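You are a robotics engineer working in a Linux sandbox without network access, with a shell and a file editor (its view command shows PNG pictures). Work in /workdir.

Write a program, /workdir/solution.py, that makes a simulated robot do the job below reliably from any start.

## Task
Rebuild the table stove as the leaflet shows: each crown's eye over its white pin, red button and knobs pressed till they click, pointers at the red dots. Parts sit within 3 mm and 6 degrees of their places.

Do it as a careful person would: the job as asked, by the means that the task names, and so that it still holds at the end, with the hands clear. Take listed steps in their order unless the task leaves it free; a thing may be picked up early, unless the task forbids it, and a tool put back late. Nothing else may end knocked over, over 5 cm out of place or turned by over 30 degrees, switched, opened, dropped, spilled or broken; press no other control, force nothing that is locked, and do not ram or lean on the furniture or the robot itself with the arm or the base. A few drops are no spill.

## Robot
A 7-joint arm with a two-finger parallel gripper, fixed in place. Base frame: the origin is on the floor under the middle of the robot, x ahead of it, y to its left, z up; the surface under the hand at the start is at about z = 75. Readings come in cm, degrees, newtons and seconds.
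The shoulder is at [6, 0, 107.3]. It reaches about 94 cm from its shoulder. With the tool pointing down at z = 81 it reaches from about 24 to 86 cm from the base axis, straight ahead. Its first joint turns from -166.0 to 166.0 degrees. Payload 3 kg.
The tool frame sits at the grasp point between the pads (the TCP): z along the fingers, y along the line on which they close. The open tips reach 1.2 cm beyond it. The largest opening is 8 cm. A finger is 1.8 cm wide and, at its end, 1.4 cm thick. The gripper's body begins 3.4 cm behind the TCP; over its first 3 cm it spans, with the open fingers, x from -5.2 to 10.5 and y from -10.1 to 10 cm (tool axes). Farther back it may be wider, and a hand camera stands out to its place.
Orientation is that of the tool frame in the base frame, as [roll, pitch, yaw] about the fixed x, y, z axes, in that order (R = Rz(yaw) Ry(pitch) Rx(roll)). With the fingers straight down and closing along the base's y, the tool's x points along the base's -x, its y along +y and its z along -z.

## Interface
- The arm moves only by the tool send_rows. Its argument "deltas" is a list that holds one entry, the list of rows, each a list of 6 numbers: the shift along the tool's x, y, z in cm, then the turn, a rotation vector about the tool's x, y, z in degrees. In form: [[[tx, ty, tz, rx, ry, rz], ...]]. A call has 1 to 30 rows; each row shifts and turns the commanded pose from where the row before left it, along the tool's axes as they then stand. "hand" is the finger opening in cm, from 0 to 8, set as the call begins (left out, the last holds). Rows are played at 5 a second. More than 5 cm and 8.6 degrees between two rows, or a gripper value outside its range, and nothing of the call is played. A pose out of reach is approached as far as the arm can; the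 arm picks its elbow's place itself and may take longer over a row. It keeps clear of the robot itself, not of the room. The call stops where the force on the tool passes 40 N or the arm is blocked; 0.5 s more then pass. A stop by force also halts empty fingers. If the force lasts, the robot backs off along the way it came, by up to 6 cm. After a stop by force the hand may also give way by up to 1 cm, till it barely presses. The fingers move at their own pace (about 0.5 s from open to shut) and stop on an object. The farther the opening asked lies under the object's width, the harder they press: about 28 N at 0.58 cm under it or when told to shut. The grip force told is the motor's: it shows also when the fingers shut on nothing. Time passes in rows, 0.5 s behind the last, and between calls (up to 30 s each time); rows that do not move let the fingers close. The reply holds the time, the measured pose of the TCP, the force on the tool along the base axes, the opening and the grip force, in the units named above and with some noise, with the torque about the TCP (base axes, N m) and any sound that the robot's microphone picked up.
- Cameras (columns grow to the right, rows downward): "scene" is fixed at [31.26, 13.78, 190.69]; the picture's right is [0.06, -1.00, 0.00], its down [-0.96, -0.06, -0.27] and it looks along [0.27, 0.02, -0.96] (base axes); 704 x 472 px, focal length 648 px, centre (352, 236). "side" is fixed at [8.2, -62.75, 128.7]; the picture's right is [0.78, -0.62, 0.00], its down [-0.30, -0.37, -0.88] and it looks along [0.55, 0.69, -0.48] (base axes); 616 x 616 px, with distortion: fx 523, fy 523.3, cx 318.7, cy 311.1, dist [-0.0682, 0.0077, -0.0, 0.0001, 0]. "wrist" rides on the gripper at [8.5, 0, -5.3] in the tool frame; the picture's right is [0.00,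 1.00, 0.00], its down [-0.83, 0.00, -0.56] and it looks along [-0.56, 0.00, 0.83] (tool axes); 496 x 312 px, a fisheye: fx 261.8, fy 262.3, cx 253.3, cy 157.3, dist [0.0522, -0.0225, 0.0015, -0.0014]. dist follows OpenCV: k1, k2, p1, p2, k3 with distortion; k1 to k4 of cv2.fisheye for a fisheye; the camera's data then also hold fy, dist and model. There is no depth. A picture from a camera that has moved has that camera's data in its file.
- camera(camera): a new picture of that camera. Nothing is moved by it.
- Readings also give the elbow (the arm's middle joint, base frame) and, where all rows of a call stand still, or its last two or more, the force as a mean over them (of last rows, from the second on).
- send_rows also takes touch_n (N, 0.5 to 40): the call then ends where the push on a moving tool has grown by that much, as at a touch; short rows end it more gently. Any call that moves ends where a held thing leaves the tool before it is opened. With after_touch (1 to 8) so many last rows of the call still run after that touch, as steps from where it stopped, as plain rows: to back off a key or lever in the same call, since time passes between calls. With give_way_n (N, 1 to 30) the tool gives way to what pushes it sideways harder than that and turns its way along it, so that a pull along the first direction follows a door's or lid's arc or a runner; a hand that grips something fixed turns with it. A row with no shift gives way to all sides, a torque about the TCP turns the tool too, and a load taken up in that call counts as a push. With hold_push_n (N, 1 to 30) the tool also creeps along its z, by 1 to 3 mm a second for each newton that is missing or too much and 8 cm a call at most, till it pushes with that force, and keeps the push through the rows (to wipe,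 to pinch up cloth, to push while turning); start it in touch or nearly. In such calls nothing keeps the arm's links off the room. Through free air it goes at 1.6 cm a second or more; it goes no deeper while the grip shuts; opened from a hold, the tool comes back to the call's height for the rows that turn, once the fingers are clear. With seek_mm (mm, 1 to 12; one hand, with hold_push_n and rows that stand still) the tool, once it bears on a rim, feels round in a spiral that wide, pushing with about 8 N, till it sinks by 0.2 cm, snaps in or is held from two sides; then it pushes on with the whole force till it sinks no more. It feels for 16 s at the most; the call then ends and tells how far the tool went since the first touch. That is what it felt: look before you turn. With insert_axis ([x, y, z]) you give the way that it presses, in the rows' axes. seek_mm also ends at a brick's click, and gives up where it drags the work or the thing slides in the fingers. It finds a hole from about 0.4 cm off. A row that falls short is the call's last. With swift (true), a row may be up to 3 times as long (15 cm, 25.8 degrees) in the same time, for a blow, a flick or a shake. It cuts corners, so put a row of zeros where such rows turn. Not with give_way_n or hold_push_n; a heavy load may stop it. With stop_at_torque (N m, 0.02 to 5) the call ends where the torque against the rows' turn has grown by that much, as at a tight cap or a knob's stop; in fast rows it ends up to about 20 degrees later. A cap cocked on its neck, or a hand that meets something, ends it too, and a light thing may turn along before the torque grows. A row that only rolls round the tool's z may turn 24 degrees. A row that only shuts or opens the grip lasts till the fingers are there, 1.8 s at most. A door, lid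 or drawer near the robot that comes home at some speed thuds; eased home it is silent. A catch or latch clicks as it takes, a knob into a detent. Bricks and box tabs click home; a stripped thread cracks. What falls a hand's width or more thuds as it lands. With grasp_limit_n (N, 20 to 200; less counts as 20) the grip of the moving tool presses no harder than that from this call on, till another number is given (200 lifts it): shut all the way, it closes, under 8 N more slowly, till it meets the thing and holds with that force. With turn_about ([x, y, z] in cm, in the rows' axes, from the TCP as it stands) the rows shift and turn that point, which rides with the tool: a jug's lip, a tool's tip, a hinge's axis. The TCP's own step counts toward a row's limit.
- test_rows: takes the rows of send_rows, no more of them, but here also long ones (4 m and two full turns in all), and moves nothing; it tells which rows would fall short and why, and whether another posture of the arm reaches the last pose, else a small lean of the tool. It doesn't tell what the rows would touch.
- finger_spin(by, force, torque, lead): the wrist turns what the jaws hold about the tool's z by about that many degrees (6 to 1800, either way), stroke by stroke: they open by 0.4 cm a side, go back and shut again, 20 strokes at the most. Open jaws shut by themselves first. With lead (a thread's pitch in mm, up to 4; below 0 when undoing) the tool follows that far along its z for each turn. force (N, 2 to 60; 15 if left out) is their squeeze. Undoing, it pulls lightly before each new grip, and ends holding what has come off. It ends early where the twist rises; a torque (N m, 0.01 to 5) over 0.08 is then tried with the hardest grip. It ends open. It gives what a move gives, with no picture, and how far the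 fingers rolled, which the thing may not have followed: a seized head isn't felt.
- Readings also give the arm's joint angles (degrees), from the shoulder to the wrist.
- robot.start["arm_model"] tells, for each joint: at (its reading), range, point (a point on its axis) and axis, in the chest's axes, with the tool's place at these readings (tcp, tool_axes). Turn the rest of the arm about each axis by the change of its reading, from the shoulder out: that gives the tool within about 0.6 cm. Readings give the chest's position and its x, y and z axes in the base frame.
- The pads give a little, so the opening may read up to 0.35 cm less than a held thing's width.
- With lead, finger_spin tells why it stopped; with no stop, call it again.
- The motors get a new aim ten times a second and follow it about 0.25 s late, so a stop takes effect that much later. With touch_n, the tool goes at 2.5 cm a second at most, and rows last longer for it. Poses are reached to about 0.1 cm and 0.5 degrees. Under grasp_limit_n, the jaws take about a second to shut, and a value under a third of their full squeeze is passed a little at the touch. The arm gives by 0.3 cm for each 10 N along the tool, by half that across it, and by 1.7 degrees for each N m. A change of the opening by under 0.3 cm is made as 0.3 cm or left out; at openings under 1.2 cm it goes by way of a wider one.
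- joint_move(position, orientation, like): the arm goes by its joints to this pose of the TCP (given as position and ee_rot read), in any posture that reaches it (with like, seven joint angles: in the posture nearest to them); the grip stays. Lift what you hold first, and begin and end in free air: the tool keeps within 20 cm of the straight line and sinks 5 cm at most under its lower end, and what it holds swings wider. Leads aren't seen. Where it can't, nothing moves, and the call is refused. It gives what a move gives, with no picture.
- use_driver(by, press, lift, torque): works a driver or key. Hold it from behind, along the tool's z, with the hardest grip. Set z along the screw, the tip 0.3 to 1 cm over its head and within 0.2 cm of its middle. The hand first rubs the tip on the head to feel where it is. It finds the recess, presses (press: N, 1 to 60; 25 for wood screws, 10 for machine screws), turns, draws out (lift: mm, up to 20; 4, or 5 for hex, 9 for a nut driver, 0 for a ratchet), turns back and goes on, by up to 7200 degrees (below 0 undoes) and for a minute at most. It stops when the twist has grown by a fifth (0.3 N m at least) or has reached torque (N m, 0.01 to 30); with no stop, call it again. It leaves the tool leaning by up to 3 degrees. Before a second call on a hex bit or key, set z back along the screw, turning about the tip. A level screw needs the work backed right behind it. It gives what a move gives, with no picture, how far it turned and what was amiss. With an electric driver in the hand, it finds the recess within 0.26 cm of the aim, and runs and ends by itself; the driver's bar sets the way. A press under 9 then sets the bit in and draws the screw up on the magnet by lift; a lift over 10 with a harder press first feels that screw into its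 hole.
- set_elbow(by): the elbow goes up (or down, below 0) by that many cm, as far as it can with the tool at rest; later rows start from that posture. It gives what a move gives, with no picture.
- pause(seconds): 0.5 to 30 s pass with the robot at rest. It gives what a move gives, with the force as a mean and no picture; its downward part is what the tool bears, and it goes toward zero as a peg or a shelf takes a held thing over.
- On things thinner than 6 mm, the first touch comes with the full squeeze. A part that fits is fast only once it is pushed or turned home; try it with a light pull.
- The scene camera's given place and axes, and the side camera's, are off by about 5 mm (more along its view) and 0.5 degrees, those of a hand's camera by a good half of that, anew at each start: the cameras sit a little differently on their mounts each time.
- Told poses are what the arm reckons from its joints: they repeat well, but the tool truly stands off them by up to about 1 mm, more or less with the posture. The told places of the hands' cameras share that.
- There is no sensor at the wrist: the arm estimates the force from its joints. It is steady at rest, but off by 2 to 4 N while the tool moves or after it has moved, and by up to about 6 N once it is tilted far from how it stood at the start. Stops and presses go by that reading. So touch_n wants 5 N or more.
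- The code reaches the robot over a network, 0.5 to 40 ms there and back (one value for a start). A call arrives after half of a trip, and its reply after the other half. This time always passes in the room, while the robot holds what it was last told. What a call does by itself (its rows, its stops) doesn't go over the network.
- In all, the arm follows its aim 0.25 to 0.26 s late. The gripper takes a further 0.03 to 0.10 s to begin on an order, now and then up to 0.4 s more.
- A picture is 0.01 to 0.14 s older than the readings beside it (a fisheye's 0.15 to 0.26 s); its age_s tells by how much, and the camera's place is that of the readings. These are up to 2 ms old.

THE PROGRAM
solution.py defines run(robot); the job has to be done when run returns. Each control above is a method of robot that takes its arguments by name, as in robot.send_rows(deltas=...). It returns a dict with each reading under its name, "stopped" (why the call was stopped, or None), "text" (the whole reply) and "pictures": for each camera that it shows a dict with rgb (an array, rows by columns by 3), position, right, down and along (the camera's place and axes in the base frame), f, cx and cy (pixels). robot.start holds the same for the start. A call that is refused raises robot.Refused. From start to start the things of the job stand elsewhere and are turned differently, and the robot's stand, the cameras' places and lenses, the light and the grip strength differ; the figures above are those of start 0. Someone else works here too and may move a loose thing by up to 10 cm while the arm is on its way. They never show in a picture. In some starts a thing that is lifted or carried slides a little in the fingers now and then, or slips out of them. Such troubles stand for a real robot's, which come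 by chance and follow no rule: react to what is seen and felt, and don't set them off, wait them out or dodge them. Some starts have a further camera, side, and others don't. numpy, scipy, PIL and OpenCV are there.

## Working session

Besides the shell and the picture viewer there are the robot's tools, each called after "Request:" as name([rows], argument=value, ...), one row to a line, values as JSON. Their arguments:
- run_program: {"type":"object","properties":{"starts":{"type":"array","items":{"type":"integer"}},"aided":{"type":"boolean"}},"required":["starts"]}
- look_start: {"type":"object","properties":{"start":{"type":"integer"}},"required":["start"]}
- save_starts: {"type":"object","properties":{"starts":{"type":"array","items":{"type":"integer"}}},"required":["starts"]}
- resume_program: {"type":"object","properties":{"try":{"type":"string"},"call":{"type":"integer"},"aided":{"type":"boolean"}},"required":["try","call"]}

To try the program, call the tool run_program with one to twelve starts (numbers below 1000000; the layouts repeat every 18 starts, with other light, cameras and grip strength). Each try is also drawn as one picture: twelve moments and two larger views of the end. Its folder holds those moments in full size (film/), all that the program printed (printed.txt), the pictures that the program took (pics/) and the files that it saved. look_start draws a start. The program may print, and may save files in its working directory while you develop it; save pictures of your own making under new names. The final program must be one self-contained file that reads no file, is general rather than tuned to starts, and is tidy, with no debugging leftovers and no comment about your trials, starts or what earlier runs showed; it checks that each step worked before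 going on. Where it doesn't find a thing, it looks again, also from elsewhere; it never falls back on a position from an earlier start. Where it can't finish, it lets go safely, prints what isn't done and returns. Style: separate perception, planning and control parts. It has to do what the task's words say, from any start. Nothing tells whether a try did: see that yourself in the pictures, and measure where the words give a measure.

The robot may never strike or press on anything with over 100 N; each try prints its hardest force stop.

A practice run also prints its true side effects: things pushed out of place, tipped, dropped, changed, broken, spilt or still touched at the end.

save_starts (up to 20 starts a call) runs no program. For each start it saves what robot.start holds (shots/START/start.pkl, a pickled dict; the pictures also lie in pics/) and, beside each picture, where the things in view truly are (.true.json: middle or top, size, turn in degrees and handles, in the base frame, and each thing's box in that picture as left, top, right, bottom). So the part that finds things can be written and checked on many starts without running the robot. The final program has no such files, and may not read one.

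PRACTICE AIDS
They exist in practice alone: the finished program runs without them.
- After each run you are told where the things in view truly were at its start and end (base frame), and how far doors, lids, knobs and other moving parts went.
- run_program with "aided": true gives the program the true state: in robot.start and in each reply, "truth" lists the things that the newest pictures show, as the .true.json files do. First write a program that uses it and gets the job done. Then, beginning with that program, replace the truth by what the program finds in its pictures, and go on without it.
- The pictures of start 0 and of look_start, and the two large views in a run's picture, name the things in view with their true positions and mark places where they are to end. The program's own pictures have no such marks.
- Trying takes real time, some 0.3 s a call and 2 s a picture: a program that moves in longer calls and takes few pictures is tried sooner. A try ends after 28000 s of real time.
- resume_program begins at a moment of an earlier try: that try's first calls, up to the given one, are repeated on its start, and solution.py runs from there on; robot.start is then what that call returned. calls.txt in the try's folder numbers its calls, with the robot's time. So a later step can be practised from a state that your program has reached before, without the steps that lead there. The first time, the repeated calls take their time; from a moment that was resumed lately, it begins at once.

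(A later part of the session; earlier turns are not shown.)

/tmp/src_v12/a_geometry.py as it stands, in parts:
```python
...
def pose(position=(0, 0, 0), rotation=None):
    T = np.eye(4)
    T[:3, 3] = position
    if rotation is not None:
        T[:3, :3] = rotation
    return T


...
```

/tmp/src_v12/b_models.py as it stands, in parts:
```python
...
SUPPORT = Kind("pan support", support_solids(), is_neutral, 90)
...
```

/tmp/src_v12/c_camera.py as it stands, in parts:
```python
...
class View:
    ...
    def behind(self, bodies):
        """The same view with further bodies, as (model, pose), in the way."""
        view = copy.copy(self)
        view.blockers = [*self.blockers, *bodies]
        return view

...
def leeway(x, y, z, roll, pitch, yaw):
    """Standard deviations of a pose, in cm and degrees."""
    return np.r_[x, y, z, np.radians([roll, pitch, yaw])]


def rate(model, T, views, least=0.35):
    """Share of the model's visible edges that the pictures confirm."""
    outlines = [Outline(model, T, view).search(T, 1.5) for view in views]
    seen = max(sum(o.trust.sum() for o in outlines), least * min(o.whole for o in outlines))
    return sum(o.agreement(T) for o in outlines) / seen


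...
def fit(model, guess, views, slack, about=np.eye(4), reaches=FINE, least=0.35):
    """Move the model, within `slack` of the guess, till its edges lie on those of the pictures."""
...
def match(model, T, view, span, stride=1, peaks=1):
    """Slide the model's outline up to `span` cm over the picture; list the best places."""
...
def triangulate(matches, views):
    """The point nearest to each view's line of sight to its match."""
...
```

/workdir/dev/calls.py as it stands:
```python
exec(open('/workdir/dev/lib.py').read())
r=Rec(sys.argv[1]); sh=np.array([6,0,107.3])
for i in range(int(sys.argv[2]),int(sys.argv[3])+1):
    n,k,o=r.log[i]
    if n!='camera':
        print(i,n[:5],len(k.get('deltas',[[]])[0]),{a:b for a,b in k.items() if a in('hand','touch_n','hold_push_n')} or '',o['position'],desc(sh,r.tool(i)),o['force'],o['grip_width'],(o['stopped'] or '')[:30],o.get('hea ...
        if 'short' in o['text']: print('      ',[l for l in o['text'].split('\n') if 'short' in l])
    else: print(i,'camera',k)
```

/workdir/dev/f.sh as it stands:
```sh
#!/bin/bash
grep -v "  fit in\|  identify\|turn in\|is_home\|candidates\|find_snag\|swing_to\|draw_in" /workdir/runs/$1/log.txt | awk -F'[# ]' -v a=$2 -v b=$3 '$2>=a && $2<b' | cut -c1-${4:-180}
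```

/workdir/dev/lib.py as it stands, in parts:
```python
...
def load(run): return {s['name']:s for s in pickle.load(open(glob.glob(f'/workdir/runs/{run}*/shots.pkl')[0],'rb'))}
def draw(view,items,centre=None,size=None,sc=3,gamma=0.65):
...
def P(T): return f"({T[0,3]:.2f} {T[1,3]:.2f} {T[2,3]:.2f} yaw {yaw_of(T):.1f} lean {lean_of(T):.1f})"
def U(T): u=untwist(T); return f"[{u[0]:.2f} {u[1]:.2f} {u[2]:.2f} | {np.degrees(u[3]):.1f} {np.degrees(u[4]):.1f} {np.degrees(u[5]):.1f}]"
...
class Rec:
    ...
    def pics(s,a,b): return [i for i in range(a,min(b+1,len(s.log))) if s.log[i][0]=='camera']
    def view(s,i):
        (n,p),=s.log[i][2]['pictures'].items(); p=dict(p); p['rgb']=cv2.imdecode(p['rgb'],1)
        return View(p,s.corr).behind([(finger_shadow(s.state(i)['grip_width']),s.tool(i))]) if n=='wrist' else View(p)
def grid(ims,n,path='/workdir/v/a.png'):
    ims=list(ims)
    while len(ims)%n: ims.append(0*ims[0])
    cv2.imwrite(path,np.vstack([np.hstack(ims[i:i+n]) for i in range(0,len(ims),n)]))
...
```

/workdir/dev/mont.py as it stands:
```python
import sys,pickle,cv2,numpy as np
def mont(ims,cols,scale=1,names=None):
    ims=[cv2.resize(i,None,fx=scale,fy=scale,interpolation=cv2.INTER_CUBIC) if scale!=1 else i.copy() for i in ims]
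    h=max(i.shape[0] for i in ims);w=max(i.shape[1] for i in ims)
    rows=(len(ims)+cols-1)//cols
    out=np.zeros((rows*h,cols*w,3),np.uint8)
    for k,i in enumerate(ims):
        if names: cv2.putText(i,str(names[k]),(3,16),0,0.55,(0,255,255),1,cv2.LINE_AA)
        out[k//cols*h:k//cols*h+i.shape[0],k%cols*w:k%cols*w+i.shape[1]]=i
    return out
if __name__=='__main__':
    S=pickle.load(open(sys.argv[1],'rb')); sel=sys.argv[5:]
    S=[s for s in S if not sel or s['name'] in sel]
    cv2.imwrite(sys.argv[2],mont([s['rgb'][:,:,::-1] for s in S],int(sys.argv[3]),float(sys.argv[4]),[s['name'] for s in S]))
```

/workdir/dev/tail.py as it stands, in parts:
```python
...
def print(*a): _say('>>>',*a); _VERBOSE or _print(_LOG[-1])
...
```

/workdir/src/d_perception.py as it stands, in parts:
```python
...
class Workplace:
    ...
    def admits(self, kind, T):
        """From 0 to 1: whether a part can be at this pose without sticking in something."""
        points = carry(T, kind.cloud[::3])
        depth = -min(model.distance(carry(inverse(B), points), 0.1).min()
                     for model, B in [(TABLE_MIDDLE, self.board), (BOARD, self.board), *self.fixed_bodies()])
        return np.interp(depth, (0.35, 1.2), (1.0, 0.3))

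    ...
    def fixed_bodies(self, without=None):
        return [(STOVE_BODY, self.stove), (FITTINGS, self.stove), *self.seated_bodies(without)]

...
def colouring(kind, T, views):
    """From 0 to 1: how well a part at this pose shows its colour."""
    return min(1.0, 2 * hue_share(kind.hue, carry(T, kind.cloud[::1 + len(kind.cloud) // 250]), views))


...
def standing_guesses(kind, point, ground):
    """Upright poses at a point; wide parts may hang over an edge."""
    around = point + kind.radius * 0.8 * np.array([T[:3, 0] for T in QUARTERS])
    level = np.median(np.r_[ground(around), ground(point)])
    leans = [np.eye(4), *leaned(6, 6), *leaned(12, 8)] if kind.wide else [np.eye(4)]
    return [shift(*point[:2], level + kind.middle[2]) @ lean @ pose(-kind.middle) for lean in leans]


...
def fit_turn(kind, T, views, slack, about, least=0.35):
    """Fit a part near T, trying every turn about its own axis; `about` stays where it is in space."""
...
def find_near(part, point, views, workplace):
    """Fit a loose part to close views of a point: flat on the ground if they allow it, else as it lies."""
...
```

```bash
cd /workdir; dev/f.sh 066_start151 300 850 170 | grep -v "sits_well\|  refit" | head -150
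```

```text
#303 t441 plan_set_down (72.24 14.03 76.20 yaw 75.0 lean 0.0) head 165 lean 0 reach 59.4 bend 40 roll -153
#308 t452    ! stopped in row 16: the force on the tool changed by as much  None [72.23, 14.04, 79.04] [-2.1, 0.6, -0.7] 1.2 
#310 t455 plan_grasp left pan support NONE
#310 t455 plan_grasp left pan support NONE
#310 t455 plan_grasp left pan support cost 1.0 [4.74 4.74 4.16 | -11.8 28.4 43.9] head -166 lean 25 reach 69.0 bend 35 roll -138
#323 t472 find_in_hand score 0.77 change [0.10 0.01 0.07 | -0.1 0.0 -0.1] width 0.68
#328 t486    ! stopped in row 16: the force on the tool changed by as much  None [33.84, 51.64, 79.31] [-2.8, 1.0, 0.0] 0.68 
#330 t489 advance ==== left pan support False
#338 t498 examine left pan support at [40.5 51.7 77.3] -> True (40.43 51.73 75.18 yaw 45.4 lean 0.8)
#344 t505 look_at_cloth [51.3 53.  76.7] area 352 home [89.7 53.  78.3]
#344 t505 plan_grasp left pan support cost 0.0 [4.66 4.66 4.02 | -2.4 5.7 45.0] head 90 lean 7 reach 61.3 bend 49 roll -27
#356 t522 find_in_hand score 0.61 change [-0.02 0.04 -0.04 | 0.1 0.5 0.2] width 0.68
#361 t533    ! stopped in row 15: the force on the tool changed by as much  None [21.95, 56.73, 77.81] [-0.6, 1.3, 2.0] 0.68 
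#364 t537 advance ==== left pan support False
#372 t546 examine left pan support at [27.  52.1 76.8] -> True (27.51 52.30 74.50 yaw 89.5 lean 17.9)
#378 t557 look_at_cloth [34.1 57.6 76.7] area 288 home [89.7 53.  78.3]
#378 t557 plan_pinch (41.31 57.15 77.00 yaw 90.0 lean 180.0) head -0 lean 0 reach 59.2 bend 37 roll 58
#382 t568    ! stopped in row 21: the force on the tool changed by as much  None [41.37, 57.24, 76.42] [-1.8, 0.8, 0.7] 7.0 
#384 t576 pinch_up [41.47, 57.31, 76.4] [-1.9, 0.0, 8.1] width 0.36
#384 t576 plan_pull 10 (37.87 56.90 77.90 yaw 0.0 lean 180.0) head -119 lean 0 reach 57.1 bend 36 roll -180 -> (61.13 59.51 80.94 yaw -132.8 lean 168.0) head -133 lean 12
#413 t620    tug 0.32 37.8:3 38.6:2 39.4:3 40.1:3 40.8:2 41.5:3 42.3:3 43.0:1 43.8:4 44.6:3 45.2:2 46.0:4 46.7:3 47.5:4 48.1:5 48.9:6 49.7:7 50.3:8 50.9:11 51.9:13 52.4:1
#416 t629 advance ==== left pan support False
#423 t639 examine left pan support at [26.9 52.3 76.4] -> False (27.51 52.30 74.50 yaw 89.5 lean 17.9)
#426 t652 take_stock left pan support (75.38 -28.25 75.82 yaw 8.7 lean 6.8); right pan support None; left knob (72.25 14.11 76.20 yaw 75.3 lean 0.1); right knob (49.74 -1
#432 t671 examine left pan support at [ 75.4 -28.5  77.8] -> True (75.33 -28.20 75.73 yaw 8.8 lean 7.2)
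#439 t684 look_at_cloth [45.6 57.  76.7] area 382 home [89.7 53.  78.3]
#444 t688 gauge_heap [44.7 56.3 78.1] outline [45.6 57.  76.7] volume 1233
#444 t688 plan_cloth_pickup (44.68 56.27 78.20 yaw 0.0 lean 180.0) head -125 lean 0 reach 60.1 bend 40 roll -180
#444 t688 plan_cloth_release (77.05 52.30 79.50 yaw -143.6 lean 141.0) head -144 lean 39 reach 70.5 bend 14 roll -180
#448 t702    ! stopped in row 24: the force on the tool changed by as much  None [44.82, 56.44, 76.9] [-1.5, 3.3, 2.2] 6.96 
#450 t711 pinch_up [44.51, 56.51, 76.66] [-8.4, 3.7, 7.7] width 0.46
#455 t724 advance ==== left pan support False
#464 t742 examine left pan support at [ 75.4 -28.4  77.7] -> True (75.32 -28.19 75.73 yaw 8.8 lean 7.2)
#470 t752 look_at_cloth [83.3 51.6 76.7] area 227 home [89.7 53.  78.3]
#475 t756 gauge_heap [80.2 52.4 80.4] outline [83.3 51.6 76.7] volume 1232
#475 t756 plan_cloth_pickup (76.92 50.04 78.20 yaw -144.8 lean 150.0) head -145 lean 30 reach 70.6 bend 25 roll -180
#475 t756 plan_cloth_release False
#475 t756 rake_stroke (64.91 51.34 77.09 yaw 3.8 lean 7.0) -> (80.98 52.40 75.89 yaw 3.8 lean 7.0)
#475 t756 plan_grasp left pan support cost 2.4 [4.75 4.75 4.17 | -42.1 -17.4 -129.5] head -38 lean 31 reach 64.6 bend 19 roll 19
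#487 t775 find_in_hand score 0.74 change [0.04 -0.03 0.05 | -0.4 -0.1 -0.8] width 0.68
#492 t794    ! stopped in row 23: the force on the tool changed by as much  None [75.21, 47.24, 80.29] [-3.1, 0.9, 0.5] 0.68 
#493 t798 plan_set_down (57.12 43.89 76.20 yaw -90.0 lean 0.0) head 136 lean 36 reach 64.0 bend 66 roll -130
#500 t813 advance ==== left pan support False
#509 t827 examine left pan support at [57.2 43.9 78.2] -> True (57.12 44.20 76.32 yaw -0.4 lean 0.1)
#515 t834 look_at_cloth [89.9 55.2 76.7] area 211 home [89.7 53.  78.3]
#520 t838 gauge_heap [88.2 53.9 79.6] outline [89.9 55.2 76.7] volume 1048
#520 t838 advance ==== left pan support False
#526 t845 examine left pan support at [57.1 44.2 78.3] -> True (57.12 44.17 76.34 yaw -0.4 lean 0.1)
#535 t858 inspect ==== ['left pan support', 'right pan support', 'left knob', 'right knob', 'red button']
#535 t858 plan_grasp left pan support cost 0.0 [4.63 4.63 3.95 | 0.0 0.0 45.0] head 45 lean 0 reach 65.6 bend 51 roll -3
#547 t877 find_in_hand score 0.80 change [-0.09 -0.01 0.01 | -0.1 0.0 0.2] width 0.68
#552 t885 find_in_hand score 0.80 change [-0.01 0.04 -0.04 | 0.3 0.1 -0.0] width 0.68
#556 t890 find_in_hand score 0.79 change [0.01 -0.02 0.01 | -0.1 0.0 -0.1] width 0.68
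#560 t898    ! stopped in row 12: the force on the tool changed by as much  None [62.88, 22.99, 85.73] [-2.4, 1.2, 0.0] 0.68 
#560 t898 insert left pan support True left [0.03 -0.01 -0.03 | 0.0 0.3 0.3] head 42 lean 4 reach 51.5 bend 34 roll -17 j7 -6.3
#565 t904 advance ==== left pan support True
#567 t909 take_stock right pan support (79.06 55.28 75.30 yaw 0.1 lean 5.7); left knob (72.25 14.12 76.20 yaw 75.4 lean 0.1); right knob (49.75 -12.57 76.20 yaw 177.0 lea
#575 t931 examine right pan support at [79.3 55.3 77.3] -> True (78.97 55.16 75.74 yaw 0.0 lean 5.8)
#575 t931 plan_grasp right pan support cost 2.0 [4.74 4.74 4.16 | -35.2 -14.6 -131.2] head 44 lean 25 reach 69.8 bend 32 roll -18
#587 t947 find_in_hand score 0.65 change [0.09 -0.01 -0.04 | 0.1 -0.6 -0.1] width 0.66
#592 t958 find_in_hand score 0.63 change [-0.07 0.05 -0.01 | -0.3 -0.6 -0.1] width 0.66
#596 t962 find_in_hand score 0.50 change [-0.01 -0.00 0.01 | 0.1 -0.2 -0.1] width 0.66
#600 t972    ! stopped in row 12: the force on the tool changed by as much  None [61.74, -4.05, 86.0] [-2.9, 0.5, -1.4] 0.64 
#600 t972 insert right pan support True left [-0.01 -0.05 -0.09 | -0.0 -0.3 -0.1] head 134 lean 29 reach 55.2 bend 66 roll -156 j7 -115.3
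#616 t995 advance ==== right pan support True
#625 t1006 examine left knob at [72.3 14.1 76.6] -> True (72.25 14.08 76.21 yaw 75.0 lean 0.1)
#625 t1006 plan_grasp left knob cost 0.0 [0.00 0.13 2.74 | -4.7 4.7 89.9] head 165 lean 6 reach 57.6 bend 31 roll -148
#638 t1026 find_in_hand score 0.71 change [0.20 0.04 -0.08 | -0.2 -2.5 -0.5] width 1.2
#643 t1034 find_in_hand score 0.74 change [-0.01 -0.09 0.07 | 0.4 0.2 0.5] width 1.2
#647 t1038 find_in_hand score 0.65 change [-0.06 -0.02 0.02 | 0.2 -0.1 0.1] width 1.2
#650 t1042    ! stopped in row 7: the force on the tool changed by as much a None [46.26, 19.02, 84.63] [-2.2, 1.5, 0.5] 1.2 
#651 t1043    ! stopped in row 3: the force on the tool changed by as much a None [46.27, 19.02, 84.63] [-0.7, 1.7, -0.1] 1.2 
#652 t1046    ! stopped in row 3: it sank and bears again, or is held from t snap [46.39, 19.01, 83.41] [-1.8, 1.2, 0.8] 1.2 
#652 t1046 insert left knob True left [0.00 0.01 -0.04 | -0.1 1.8 0.2] head -3 lean 2 reach 36.5 bend 24 roll 27 j7 38.3
#657 t1052 advance ==== left knob True
#666 t1063 examine right knob at [ 49.7 -12.6  76.6] -> True (49.76 -12.52 76.21 yaw 176.6 lean 0.2)
#666 t1063 plan_grasp right knob cost 0.4 [0.00 0.37 2.69 | -14.1 14.1 89.2] head -93 lean 18 reach 40.6 bend 30 roll 42
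#679 t1084 find_in_hand score 0.72 change [0.14 0.00 -0.17 | 0.2 -2.0 -0.5] width 1.22
#684 t1090 find_in_hand score 0.73 change [0.16 -0.00 0.01 | 0.1 -0.7 0.3] width 1.22
#688 t1094 find_in_hand score 0.69 change [-0.14 -0.05 0.07 | -0.1 1.4 -0.0] width 1.22
#692 t1099    ! stopped in row 8: the force on the tool changed by as much a None [45.77, 1.45, 84.62] [-1.7, 1.9, 0.7] 1.22 
#696 t1105    ! None snap [45.91, 1.41, 83.39] [-8.2, -0.7, 15.5] 1.22 
#697 t1106 insert right knob True left [-0.07 -0.00 0.04 | 0.1 0.3 0.1] head -2 lean 13 reach 36.1 bend 37 roll 3 j7 6.5
#702 t1112 advance ==== right knob True
#712 t1124 hole_seen 1.18 (47.53 -20.23 75.03 yaw 0.0 lean 0.0) 2v
#712 t1124 hole_seen 1.18 (47.53 -20.23 75.03 yaw -74.8 lean 0.0) 2v
#712 t1124 examine red button at [ 47.5 -20.3  75.9] -> True (47.53 -20.23 75.03 yaw -74.8 lean 0.0)
#712 t1124 plan_grasp red button cost 0.2 [0.25 0.00 1.77 | 0.0 12.0 0.0] head -5 lean 12 reach 42.7 bend 31 roll -13
#725 t1143 find_in_hand score 0.96 change [0.17 -0.04 -0.01 | 0.4 -3.8 -0.1] width 1.7
#729 t1149 find_in_hand score 0.92 change [0.01 0.01 -0.03 | -0.3 -0.6 -0.1] width 1.7
#733 t1152 find_in_hand score 0.88 change [-0.04 -0.01 0.02 | -0.0 1.0 -0.1] width 1.7
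#737 t1158    ! stopped in row 14: the force on the tool changed by as much  None [46.2, 10.23, 82.57] [-1.7, 1.9, 0.9] 1.7 
#739 t1160    ! None snap [46.2, 10.25, 82.41] [-0.9, 0.2, 6.7] 1.7 
#740 t1161 insert red button True left [-0.02 -0.01 0.04 | -0.1 0.1 0.0] head 8 lean 5 reach 34.7 bend 25 roll 6 j7 12.5
#745 t1167 advance ==== red button True
#791 t1229 inspect ==== ['left drip ring', 'large crown', 'large lid', 'left pan support']
#797 t1236 examine left drip ring at [58.2 18.7 82.2] -> False (58.22 18.66 81.39 yaw -92.5 lean 3.6)
#799 t1243 find_stove 0.54 (54.55 9.94 81.29 yaw -92.5 lean 3.6)
#805 t1255 take_stock left drip ring None; large crown None; large lid (56.62 0.25 81.36 yaw -0.0 lean 0.0); left pan support None
#807 t1266 find_stove 0.54 (54.55 9.94 81.29 yaw -92.5 lean 3.6)
#813 t1279 >>> The left drip ring: the stove is not to be seen.
#815 t1283 find_stove 0.55 (54.55 9.94 81.30 yaw -92.5 lean 3.6)
#822 t1297 >>> The left drip ring: the stove is not to be seen.
#824 t1302 find_stove 0.54 (54.54 9.94 81.30 yaw -92.5 lean 3.6)
#830 t1313 >>> The left drip ring: the stove is not to be seen.
#832 t1317 find_stove 0.55 (54.55 9.94 81.30 yaw -92.5 lean 3.6)
#838 t1328 >>> The left drip ring: the stove is not to be seen.
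#840 t1333 find_stove 0.54 (54.55 9.94 81.28 yaw -92.5 lean 3.6)
#846 t1345 >>> The left drip ring: the stove is not to be seen.
#846 t1345 >>> Stopped: too many attempts have failed.
#846 t1345 >>> Not done: the left drip ring is not on its seat; the large crown is not on its seat; the large lid is not on its seat; the left pan support is not on its s
#846 t1345 cpu 148
```

View /workdir/runs/066_start151/film.png

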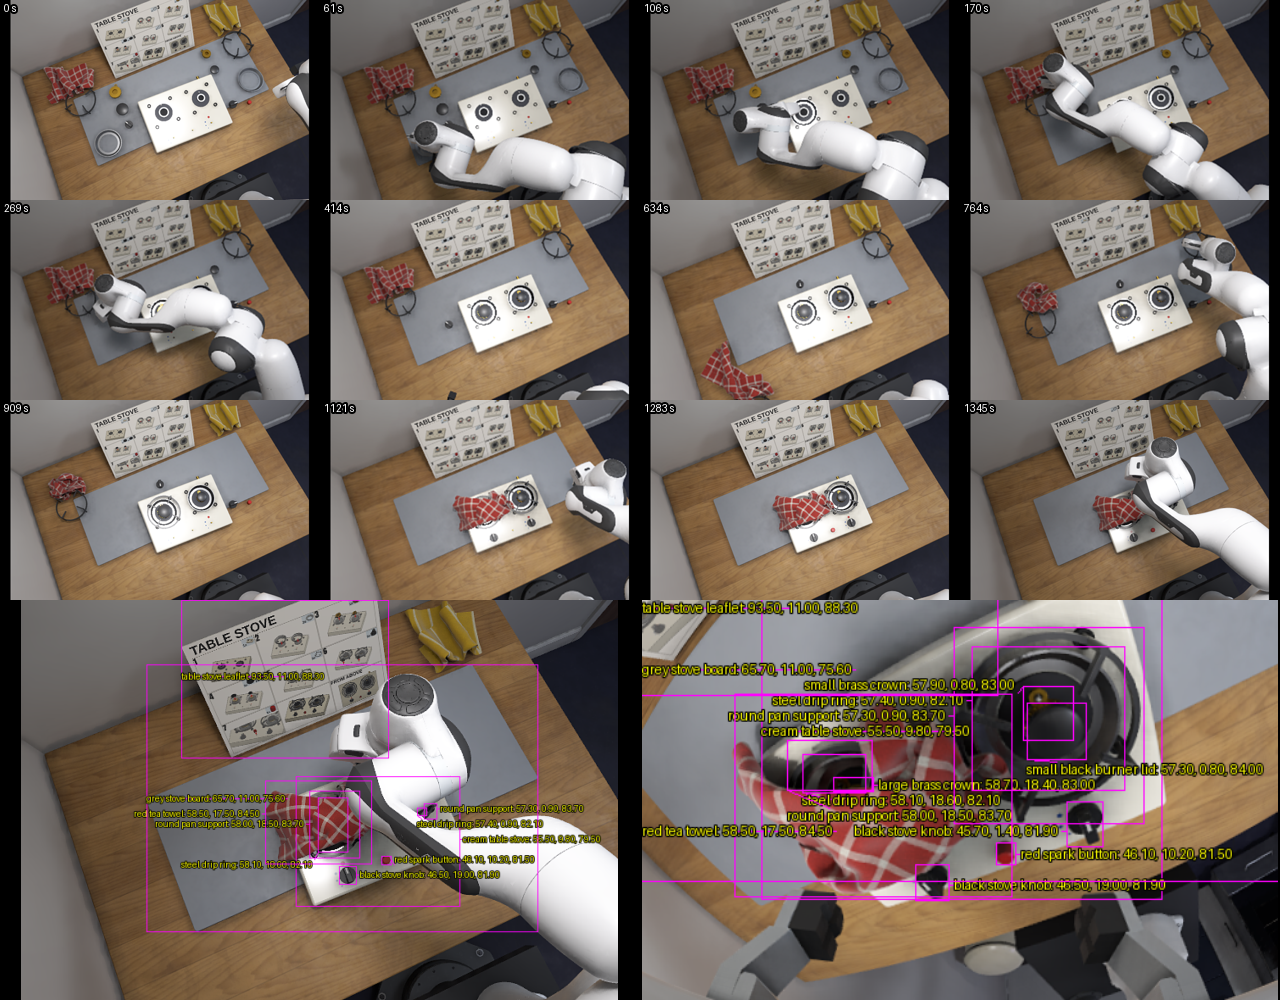

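```bash
cd /workdir; export OMP_NUM_THREADS=1; cat > dev/q3.py <<'E'
exec(open('/workdir/dev/lib.py').read())
r=Rec(sys.argv[1]); ims=[]
for i in map(int,sys.argv[2:]):
    i=r.pics(i-4,i)[-1]
    v=r.view(i); im=(255*(v.rgb[:,:,::-1]/255.)**0.75).astype(np.uint8); im=cv2.resize(im,(620,390),interpolation=cv2.INTER_CUBIC); cv2.putText(im,str(i),(10,30),0,1,(0,255,0),2); ims.append(im)
grid(ims,3)
E
python dev/q3.py 066_start151 368 372 378 419 423 439 470 515 571 575 581 587; grep "^#413\|^#423" runs/066_start151/log.txt; python dev/calls.py 066_start151 384 416 | cut -c1-170
```

```text
#413 t620    tug 0.32 37.8:3 38.6:2 39.4:3 40.1:3 40.8:2 41.5:3 42.3:3 43.0:1 43.8:4 44.6:3 45.2:2 46.0:4 46.7:3 47.5:4 48.1:5 48.9:6 49.7:7 50.3:8 50.9:11 51.9:13 52.4:15 53.1:19 54.0:22 55.0:17 55.4:23 56.1:26 58.2:3
#423 t639   fit in track_board score 0.82 change [0.11 -0.04 0.00 | 0.0 0.0 -0.1]
#423 t639   identify 2 views score 0.30 marks 0.21 (28.19 52.42 74.92 yaw 2.1 lean 11.0)
#423 t639   fit in find_near score 0.16 change [0.00 -0.04 -0.04 | -0.3 -0.4 0.0]
#423 t639   identify 2 views score 0.32 marks 0.25 (28.13 52.89 74.20 yaw 3.9 lean 8.2)
#423 t639 examine left pan support at [26.9 52.3 76.4] -> False (27.51 52.30 74.50 yaw 89.5 lean 17.9)
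384 send_ 6 {'hold_push_n': 8.0, 'hand': 0.0} [41.47, 57.31, 76.4] head 0 lean 0 reach 59.4 bend 37 swiv 0 roll 58 [-1.9, 0.0, 8.1] 0.36   
385 send_ 4  [37.82, 56.79, 77.55] head 0 lean 0 reach 57.0 bend 35 swiv 0 roll 61 [-3.0, 1.7, -1.5] 0.36   
386 send_ 30  [37.73, 56.82, 77.88] head -127 lean 0 reach 56.9 bend 35 swiv 0 roll -172 [-1.8, 1.4, 0.3] 0.34   
387 send_ 1  [37.78, 56.82, 77.89] head -120 lean 0 reach 56.9 bend 35 swiv 0 roll -180 [-2.7, 2.0, 0.1] 0.34   
388 send_ 4  [38.59, 56.99, 77.92] head -120 lean 0 reach 57.6 bend 36 swiv 0 roll -180 [-2.1, 1.5, 0.4] 0.34   
389 send_ 4  [39.35, 57.09, 78.07] head -120 lean 0 reach 57.9 bend 37 swiv 0 roll -180 [-2.9, 1.0, 0.1] 0.34   
390 send_ 4  [40.15, 57.15, 78.23] head -121 lean 0 reach 58.3 bend 37 swiv 0 roll -180 [-3.3, 0.3, -0.1] 0.34   
391 send_ 4  [40.8, 57.18, 78.2] head -122 lean 0 reach 58.7 bend 38 swiv 0 roll -179 [-2.5, 1.1, -1.5] 0.34   
392 send_ 4  [41.55, 57.29, 78.42] head -122 lean 1 reach 59.4 bend 40 swiv 0 roll -181 [-3.0, 1.2, -1.2] 0.34   
393 send_ 4  [42.28, 57.41, 78.4] head -122 lean 0 reach 59.7 bend 39 swiv 0 roll -180 [-2.9, 2.1, -0.3] 0.34   
394 send_ 4  [43.01, 57.52, 78.59] head -123 lean 0 reach 60.0 bend 40 swiv 0 roll -180 [-1.4, 1.1, -0.9] 0.34   
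395 send_ 4  [43.8, 57.59, 78.62] head -123 lean 0 reach 60.6 bend 41 swiv 0 roll -180 [-4.2, 2.2, -2.5] 0.34   
396 send_ 4  [44.57, 57.65, 78.79] head -124 lean 0 reach 61.1 bend 42 swiv 0 roll -180 [-3.2, 2.2, 0.5] 0.34   
397 send_ 4  [45.17, 57.69, 78.83] head -124 lean 0 reach 61.5 bend 43 swiv 0 roll -180 [-2.2, 2.0, -0.9] 0.34   
398 send_ 4  [46.02, 57.81, 78.98] head -125 lean 0 reach 62.0 bend 43 swiv 0 roll -180 [-3.9, 1.1, -1.2] 0.34   
399 send_ 4  [46.69, 57.89, 79.07] head -125 lean 0 reach 62.4 bend 44 swiv 0 roll -180 [-3.2, 0.7, -1.2] 0.34   
400 send_ 4  [47.48, 57.99, 79.11] head -126 lean 0 reach 62.9 bend 45 swiv 0 roll -180 [-4.1, 1.3, -0.7] 0.34   
401 send_ 4  [48.15, 58.08, 79.29] head -126 lean 0 reach 63.4 bend 46 swiv 0 roll -180 [-5.2, 1.2, -2.0] 0.34   
402 send_ 4  [48.94, 58.08, 79.35] head -126 lean 0 reach 63.9 bend 47 swiv 0 roll -180 [-6.0, 2.7, -1.0] 0.34   
403 send_ 4  [49.71, 58.27, 79.41] head -127 lean 0 reach 64.3 bend 47 swiv 0 roll -180 [-6.9, -0.2, -0.8] 0.34   
404 send_ 4  [50.28, 58.38, 79.48] head -128 lean 0 reach 65.0 bend 49 swiv 0 roll -180 [-8.4, -0.2, 0.0] 0.34   
405 send_ 4  [50.93, 58.37, 79.56] head -128 lean 0 reach 65.3 bend 49 swiv 0 roll -180 [-11.4, 1.0, -1.7] 0.36   
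406 send_ 4  [51.92, 58.52, 79.71] head -128 lean 0 reach 66.0 bend 51 swiv 0 roll -180 [-12.8, 0.8, -0.7] 0.36   
407 send_ 4  [52.44, 58.57, 79.88] head -128 lean 0 reach 66.3 bend 51 swiv 0 roll -180 [-14.7, -0.1, -2.0] 0.36   
408 send_ 4  [53.07, 58.73, 79.78] head -129 lean 0 reach 66.9 bend 53 swiv 0 roll -180 [-19.3, -0.4, -1.5] 0.4   
409 send_ 4  [54.05, 58.83, 79.94] head -129 lean 0 reach 67.5 bend 54 swiv 0 roll -180 [-22.5, -0.3, -0.6] 0.42   
410 send_ 4  [55.03, 58.67, 80.2] head -130 lean 0 reach 68.0 bend 55 swiv 0 roll -180 [-17.2, 0.0, -2.9] 0.4   
411 send_ 4  [55.38, 58.99, 80.19] head -130 lean 0 reach 68.5 bend 57 swiv 0 roll -180 [-22.9, 1.2, -1.6] 0.4   
412 send_ 4  [56.14, 59.0, 80.25] head -131 lean 1 reach 68.6 bend 56 swiv 0 roll -180 [-25.5, 1.5, -2.2] 0.42   
413 send_ 4  [58.19, 58.78, 80.77] head -131 lean 3 reach 68.9 bend 54 swiv 0 roll -180 [-3.1, 1.3, -1.0] 0.32   
414 send_ 30  [58.12, 58.62, 82.83] head 4 lean 4 reach 68.5 bend 54 swiv 0 roll 45 [-2.5, 0.8, 0.8] 0.32   
415 send_ 4 {'hand': 5.0} [58.15, 58.61, 82.84] head 4 lean 4 reach 68.5 bend 54 swiv 0 roll 45 [-0.7, 1.0, 0.3] 4.96   
416 send_ 4  [58.16, 58.6, 90.85] head 4 lean 4 reach 68.5 bend 61 swiv 0 roll 44 [-0.7, 1.7, -2.1] 4.96   Traceback (most recent call last):
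  File "/workdir/dev/q3.py", line 4, in <module>
    i=r.pics(i-4,i)[-1]
      ~~~~~~~~~~~~~^^^^
IndexError: list index out of range
```

View /workdir/v/a.png

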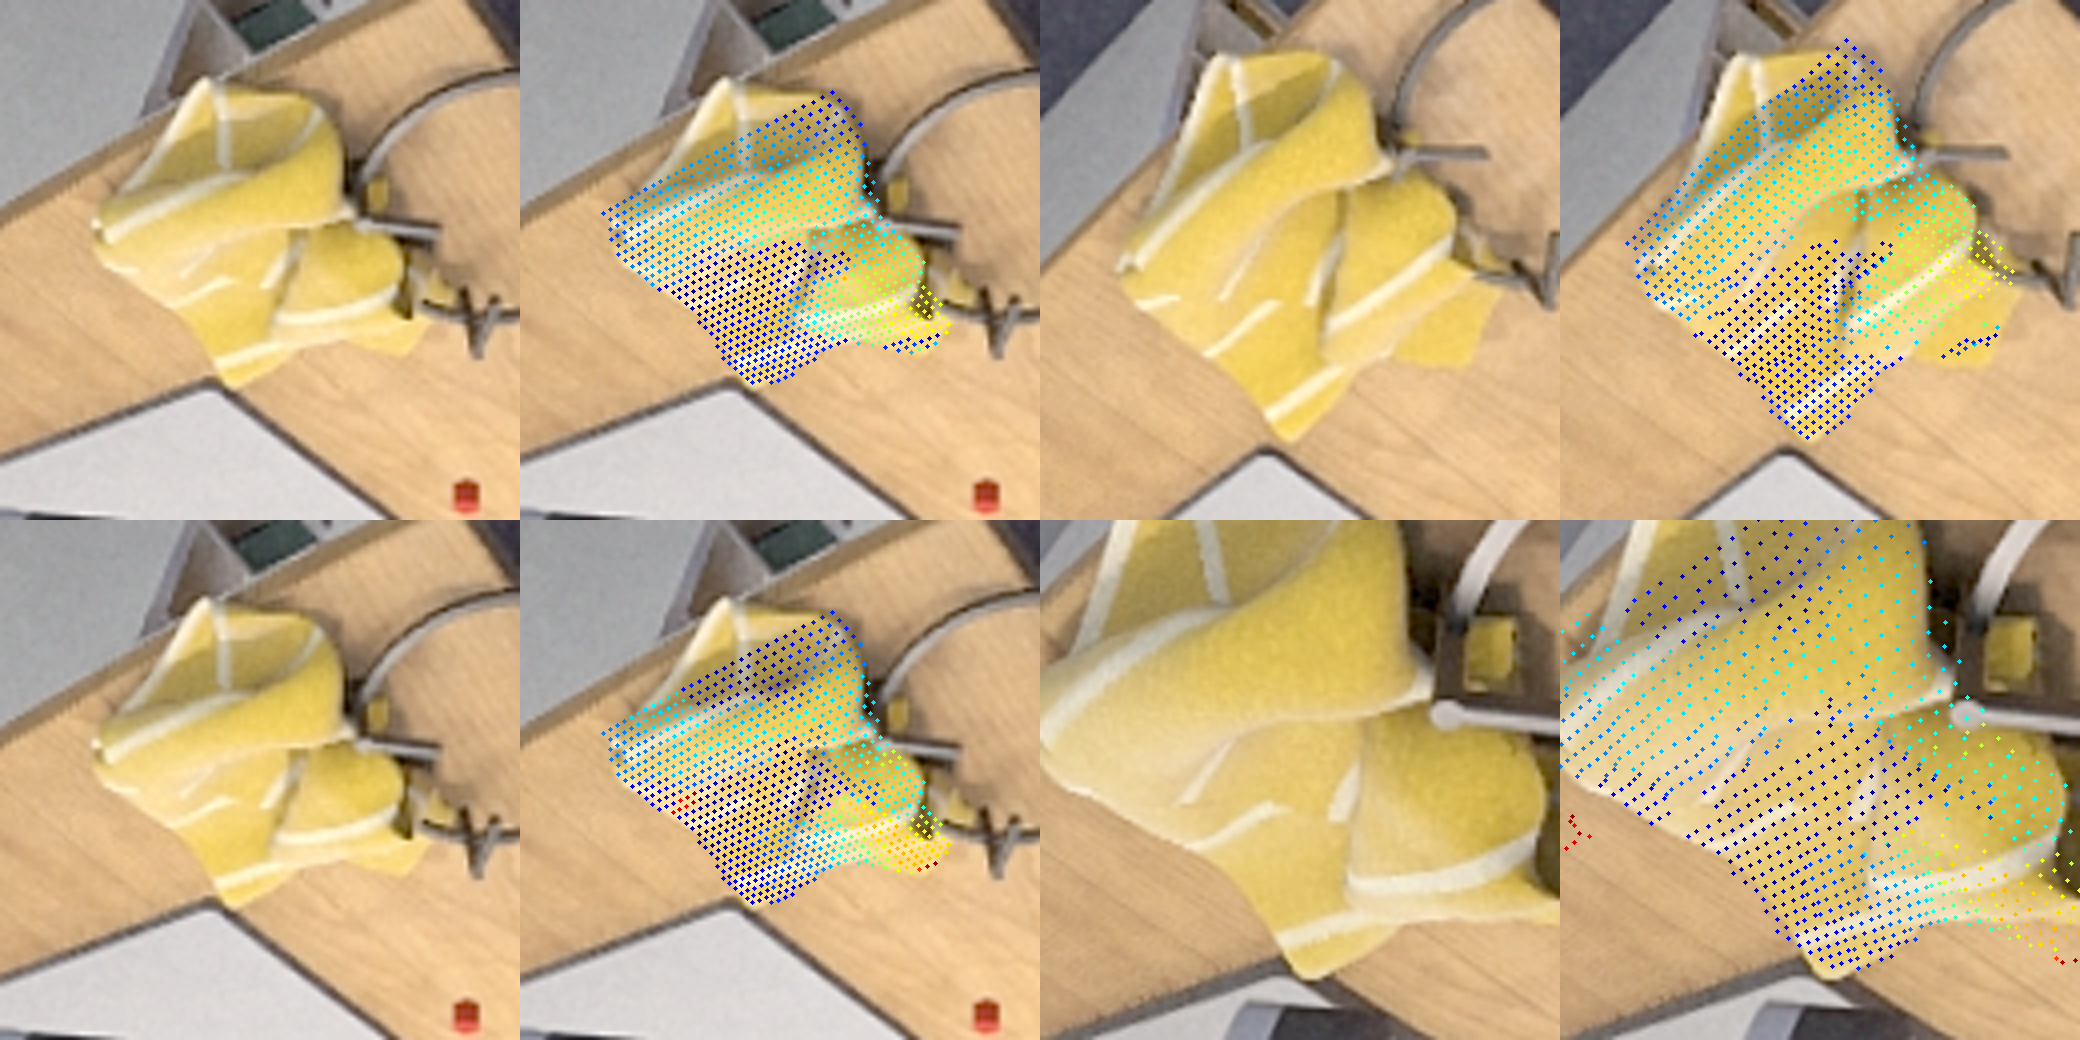

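```bash
cd /workdir; export OMP_NUM_THREADS=1; sed -i 's/r.pics(i-4,i)/r.pics(i-12,i)/' dev/q3.py; python dev/q3.py 066_start151 371 372 378 422 423 439 470 515 574 575 586 587
```

```text
(no output)
```

View /workdir/v/a.png

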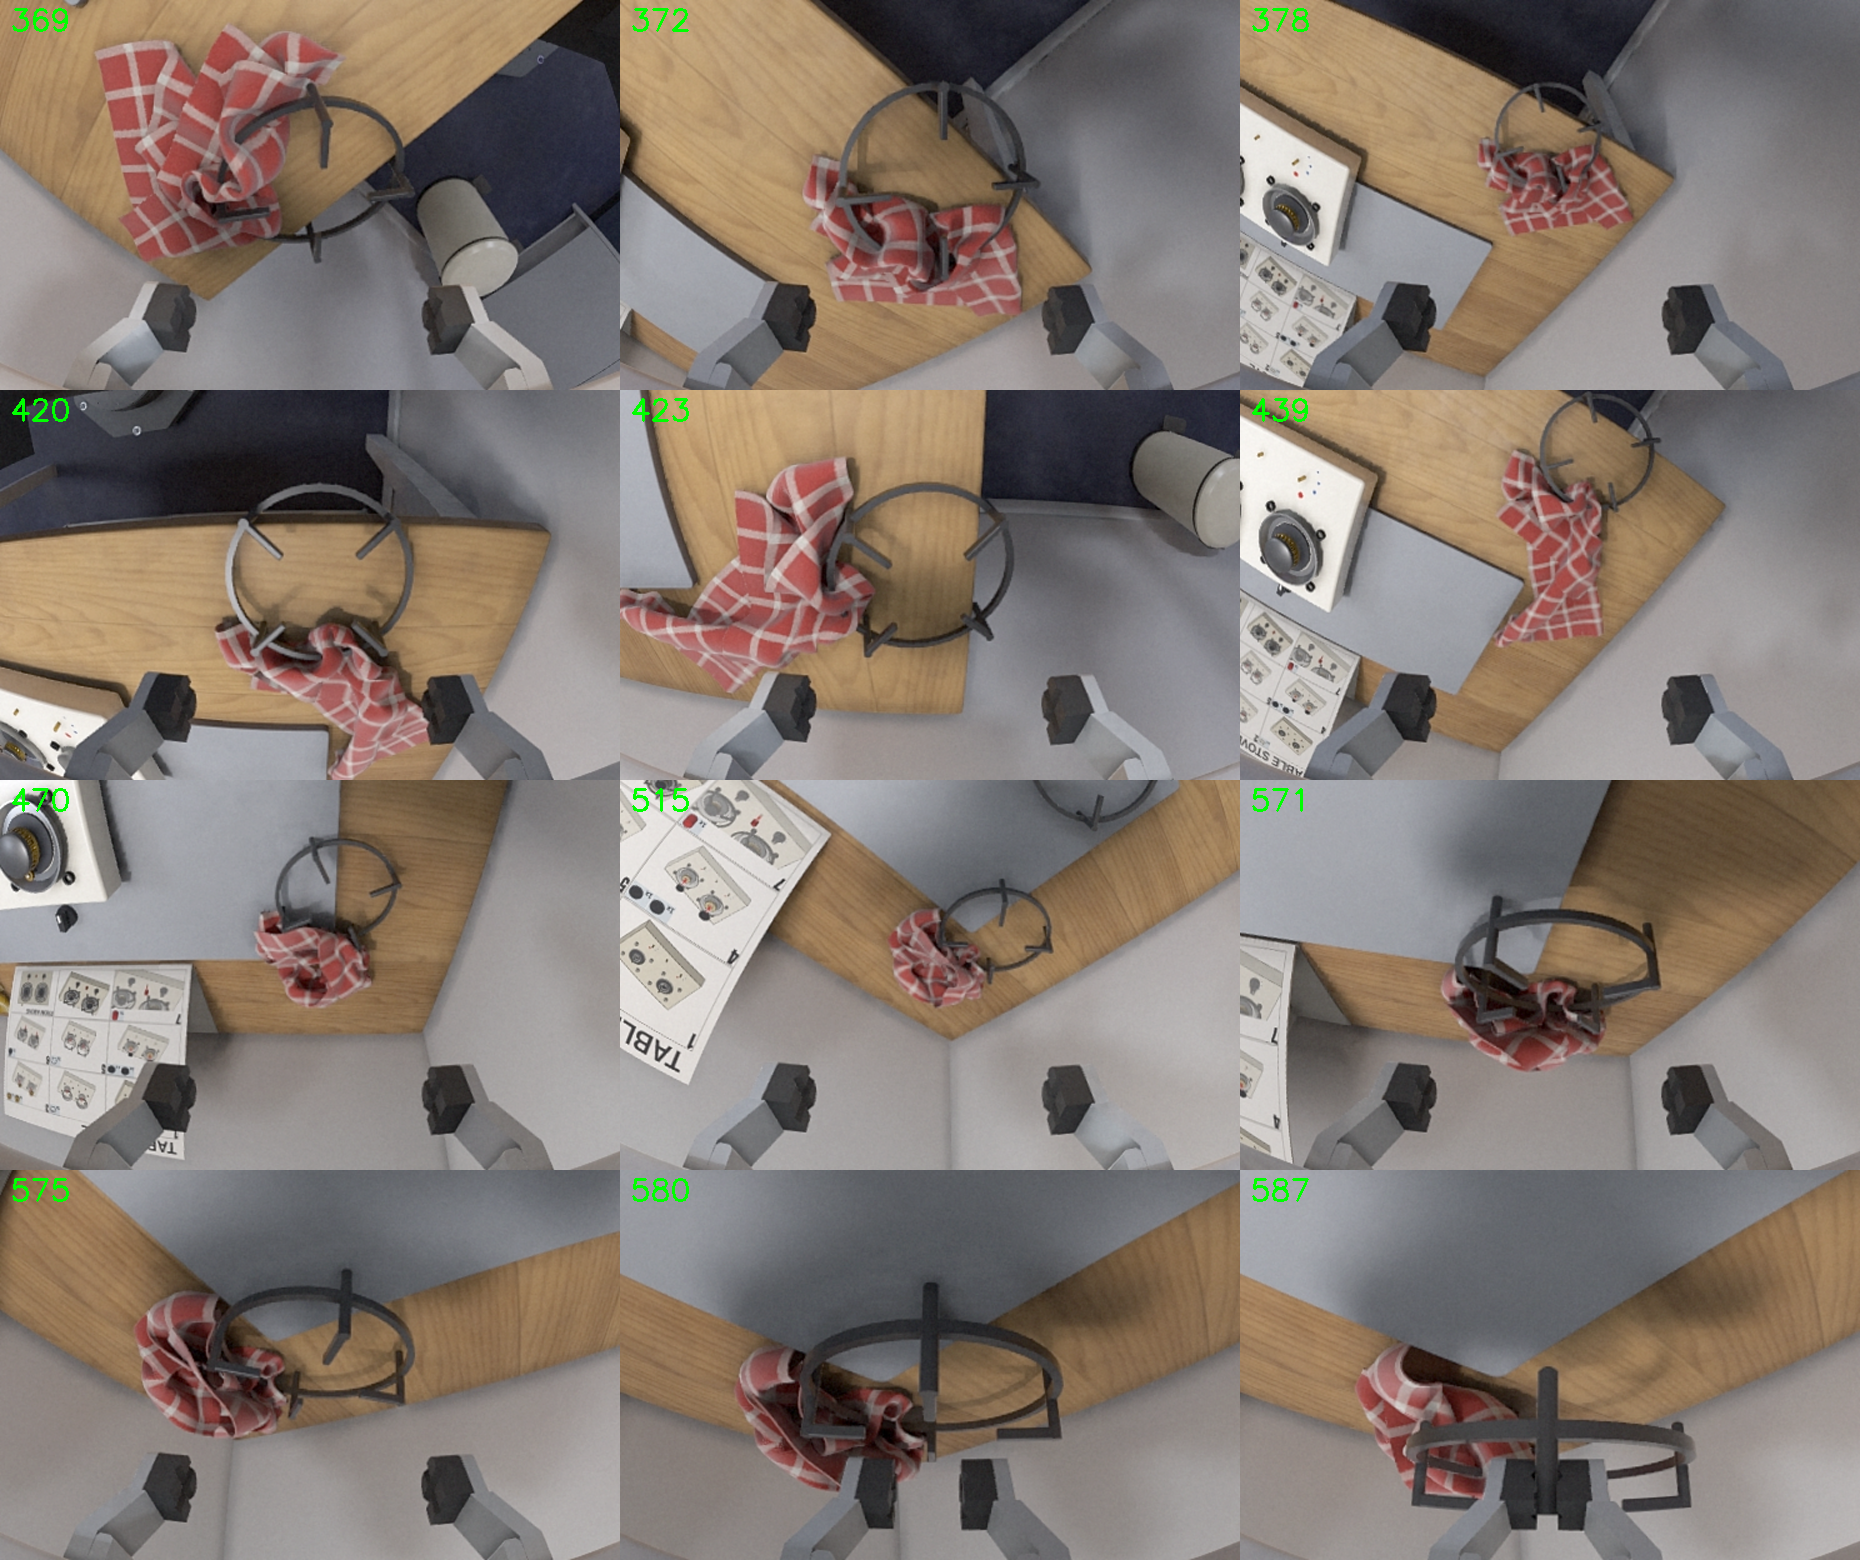

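```bash
cd /workdir; export OMP_NUM_THREADS=1; cat >> dev/lib.py <<'E'
def place_at(r,n):
    snap=pickle.load(open(r.dir+'/snap.pkl','rb')); s=snap[max(k for k in snap if k<=n)]; r.corr=s['corr']['wrist']
    w=Workplace(); w.stove,w.board,w.leaflet=s['stove'],s['board'],s['leaflet']
    for p,(T,se) in zip(w.parts,s['parts']): p.pose,p.seated=T,se
    return w
E
cat > dev/t106.py <<'E'
exec(open('dev/lib.py').read())
r=Rec('066_start151'); w=place_at(r,423); p=w.parts[6]
views=[r.view(i).behind(w.fixed_bodies(p)) for i in (420,423)]
pt=p.middle
f=find_near(p,pt,views,w); print(f.score,P(f.pose),U(f.pose),colouring(SUPPORT,f.pose,views),w.admits(SUPPORT,f.pose),rate(SUPPORT.model,f.pose,views))
slack=leeway(1,1,0.5,4,4,8)
for g in standing_guesses(SUPPORT,pt,w.ground)+[p.pose]:
    ms=[match(SUPPORT.core,g,v,2.0)[0] for v in views]; T=pose(triangulate(ms,views),g[:3,:3])
    c=fit(SUPPORT.core,T,views,slack,pose(SUPPORT.middle)); h=fit_turn(SUPPORT,c.pose,views,slack,pose(SUPPORT.middle))
    print(U(g),round(sum(m.score for m in ms),2),U(T),round(c.score,2),U(c.pose),round(h.score,2),P(h.pose))
grid([draw(v,[(SUPPORT.model,f.pose)],pt,260,sc=3) for v in views],2)
E
python dev/t106.py
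```

```text
0.2961599703028291 (28.19 52.42 74.92 yaw 2.1 lean 11.0) [28.19 52.42 74.92 | -3.1 -10.5 2.1] 1.0 1.0 0.2961599703028291
[26.89 52.30 75.00 | 0.0 0.0 0.0] 0.8 [28.33 52.99 73.66 | 0.0 0.0 0.0] 0.33 [28.39 53.14 73.78 | 2.3 -4.4 -0.1] 0.24 (28.39 53.14 73.75 yaw -1.6 lean 5.2)
[26.89 52.51 75.01 | 6.0 0.0 0.0] 0.76 [28.40 53.01 73.43 | 6.0 0.0 0.0] 0.33 [28.45 53.10 73.72 | 3.8 -4.7 -0.5] 0.24 (28.43 53.15 73.72 yaw -2.1 lean 5.8)
[26.70 52.40 75.01 | 3.0 5.2 0.0] 0.69 [28.75 53.00 73.65 | 3.0 5.2 0.0] 0.26 [28.67 53.02 73.82 | 3.6 -0.0 -0.3] 0.23 (28.55 53.05 73.76 yaw -2.2 lean 4.2)
[26.70 52.19 75.01 | -3.0 5.2 -0.0] 0.69 [28.39 52.78 73.71 | -3.0 5.2 -0.0] 0.24 [28.33 52.95 73.96 | -2.3 0.4 0.1] 0.33 (28.14 52.89 74.20 yaw 4.0 lean 8.2)
[26.89 52.09 75.01 | -6.0 0.0 -0.0] 0.76 [28.39 53.14 73.67 | -6.0 0.0 -0.0] 0.26 [28.26 53.10 73.89 | -1.8 -3.0 0.2] 0.33 (28.13 52.89 74.20 yaw 3.9 lean 8.2)
[27.07 52.19 75.01 | -3.0 -5.2 0.0] 0.88 [28.17 52.53 74.53 | -3.0 -5.2 0.0] 0.37 [28.23 52.43 74.87 | -2.3 -8.9 -0.1] 0.3 (28.19 52.42 74.92 yaw 2.1 lean 11.0)
[27.07 52.40 75.01 | 3.0 -5.2 -0.0] 0.91 [28.31 52.93 73.94 | 3.0 -5.2 -0.0] 0.33 [28.30 52.87 74.09 | 1.0 -4.3 -0.4] 0.32 (28.14 52.85 74.19 yaw 3.5 lean 8.2)
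[26.89 52.72 75.04 | 12.0 0.0 0.0] 0.66 [28.38 53.06 73.31 | 12.0 0.0 0.0] 0.3 [28.47 53.15 73.42 | 7.5 -3.5 -0.7] 0.25 (28.49 53.11 73.65 yaw -3.9 lean 6.9)
[26.59 52.60 75.04 | 8.5 8.5 -0.0] 0.6 [28.30 52.90 74.17 | 8.5 8.5 -0.0] 0.23 [28.53 52.88 73.90 | 4.9 1.7 -0.4] 0.21 (28.52 52.98 73.85 yaw -2.6 lean 3.7)
[26.47 52.30 75.04 | 0.0 12.0 -0.0] 0.62 [27.78 53.53 73.05 | 0.0 12.0 -0.0] 0.2 [28.02 53.38 72.84 | 1.4 8.2 -0.2] 0.2 (27.96 53.27 72.87 yaw 1.3 lean 7.6)
[26.59 52.00 75.04 | -8.5 8.5 -0.0] 0.62 [28.42 52.64 73.94 | -8.5 8.5 -0.0] 0.2 [28.38 52.90 74.03 | -6.1 5.5 -0.0] 0.19 (28.45 52.94 74.14 yaw -0.6 lean 5.4)
[26.89 51.88 75.04 | -12.0 0.0 -0.0] 0.7 [28.37 52.58 74.41 | -12.0 0.0 -0.0] 0.23 [28.39 52.65 74.81 | -9.1 -3.8 0.3] 0.2 (28.32 52.66 74.88 yaw 0.2 lean 9.9)
[27.18 52.00 75.04 | -8.5 -8.5 -0.0] 0.86 [28.23 52.68 74.80 | -8.5 -8.5 -0.0] 0.34 [28.29 52.62 74.92 | -5.2 -8.3 0.2] 0.3 (28.17 52.45 74.87 yaw 2.2 lean 11.0)
[27.31 52.30 75.04 | -0.0 -12.0 0.0] 0.83 [28.29 52.87 74.70 | -0.0 -12.0 0.0] 0.37 [28.23 52.44 74.88 | -2.5 -9.0 -0.5] 0.3 (28.20 52.42 74.93 yaw 2.0 lean 10.9)
[27.18 52.60 75.04 | 8.5 -8.5 -0.0] 0.82 [28.24 53.06 74.40 | 8.5 -8.5 -0.0] 0.31 [28.30 52.91 73.98 | 2.2 -3.7 -0.3] 0.24 (28.28 52.88 74.02 yaw -1.1 lean 4.4)
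[27.51 52.30 74.50 | -13.9 -14.1 88.8] 0.83 [28.17 52.80 74.84 | -13.9 -14.1 88.8] 0.35 [28.15 52.49 74.86 | -11.0 -7.1 88.8] 0.33 (28.12 52.55 74.74 yaw 91.3 lean 11.8)
```

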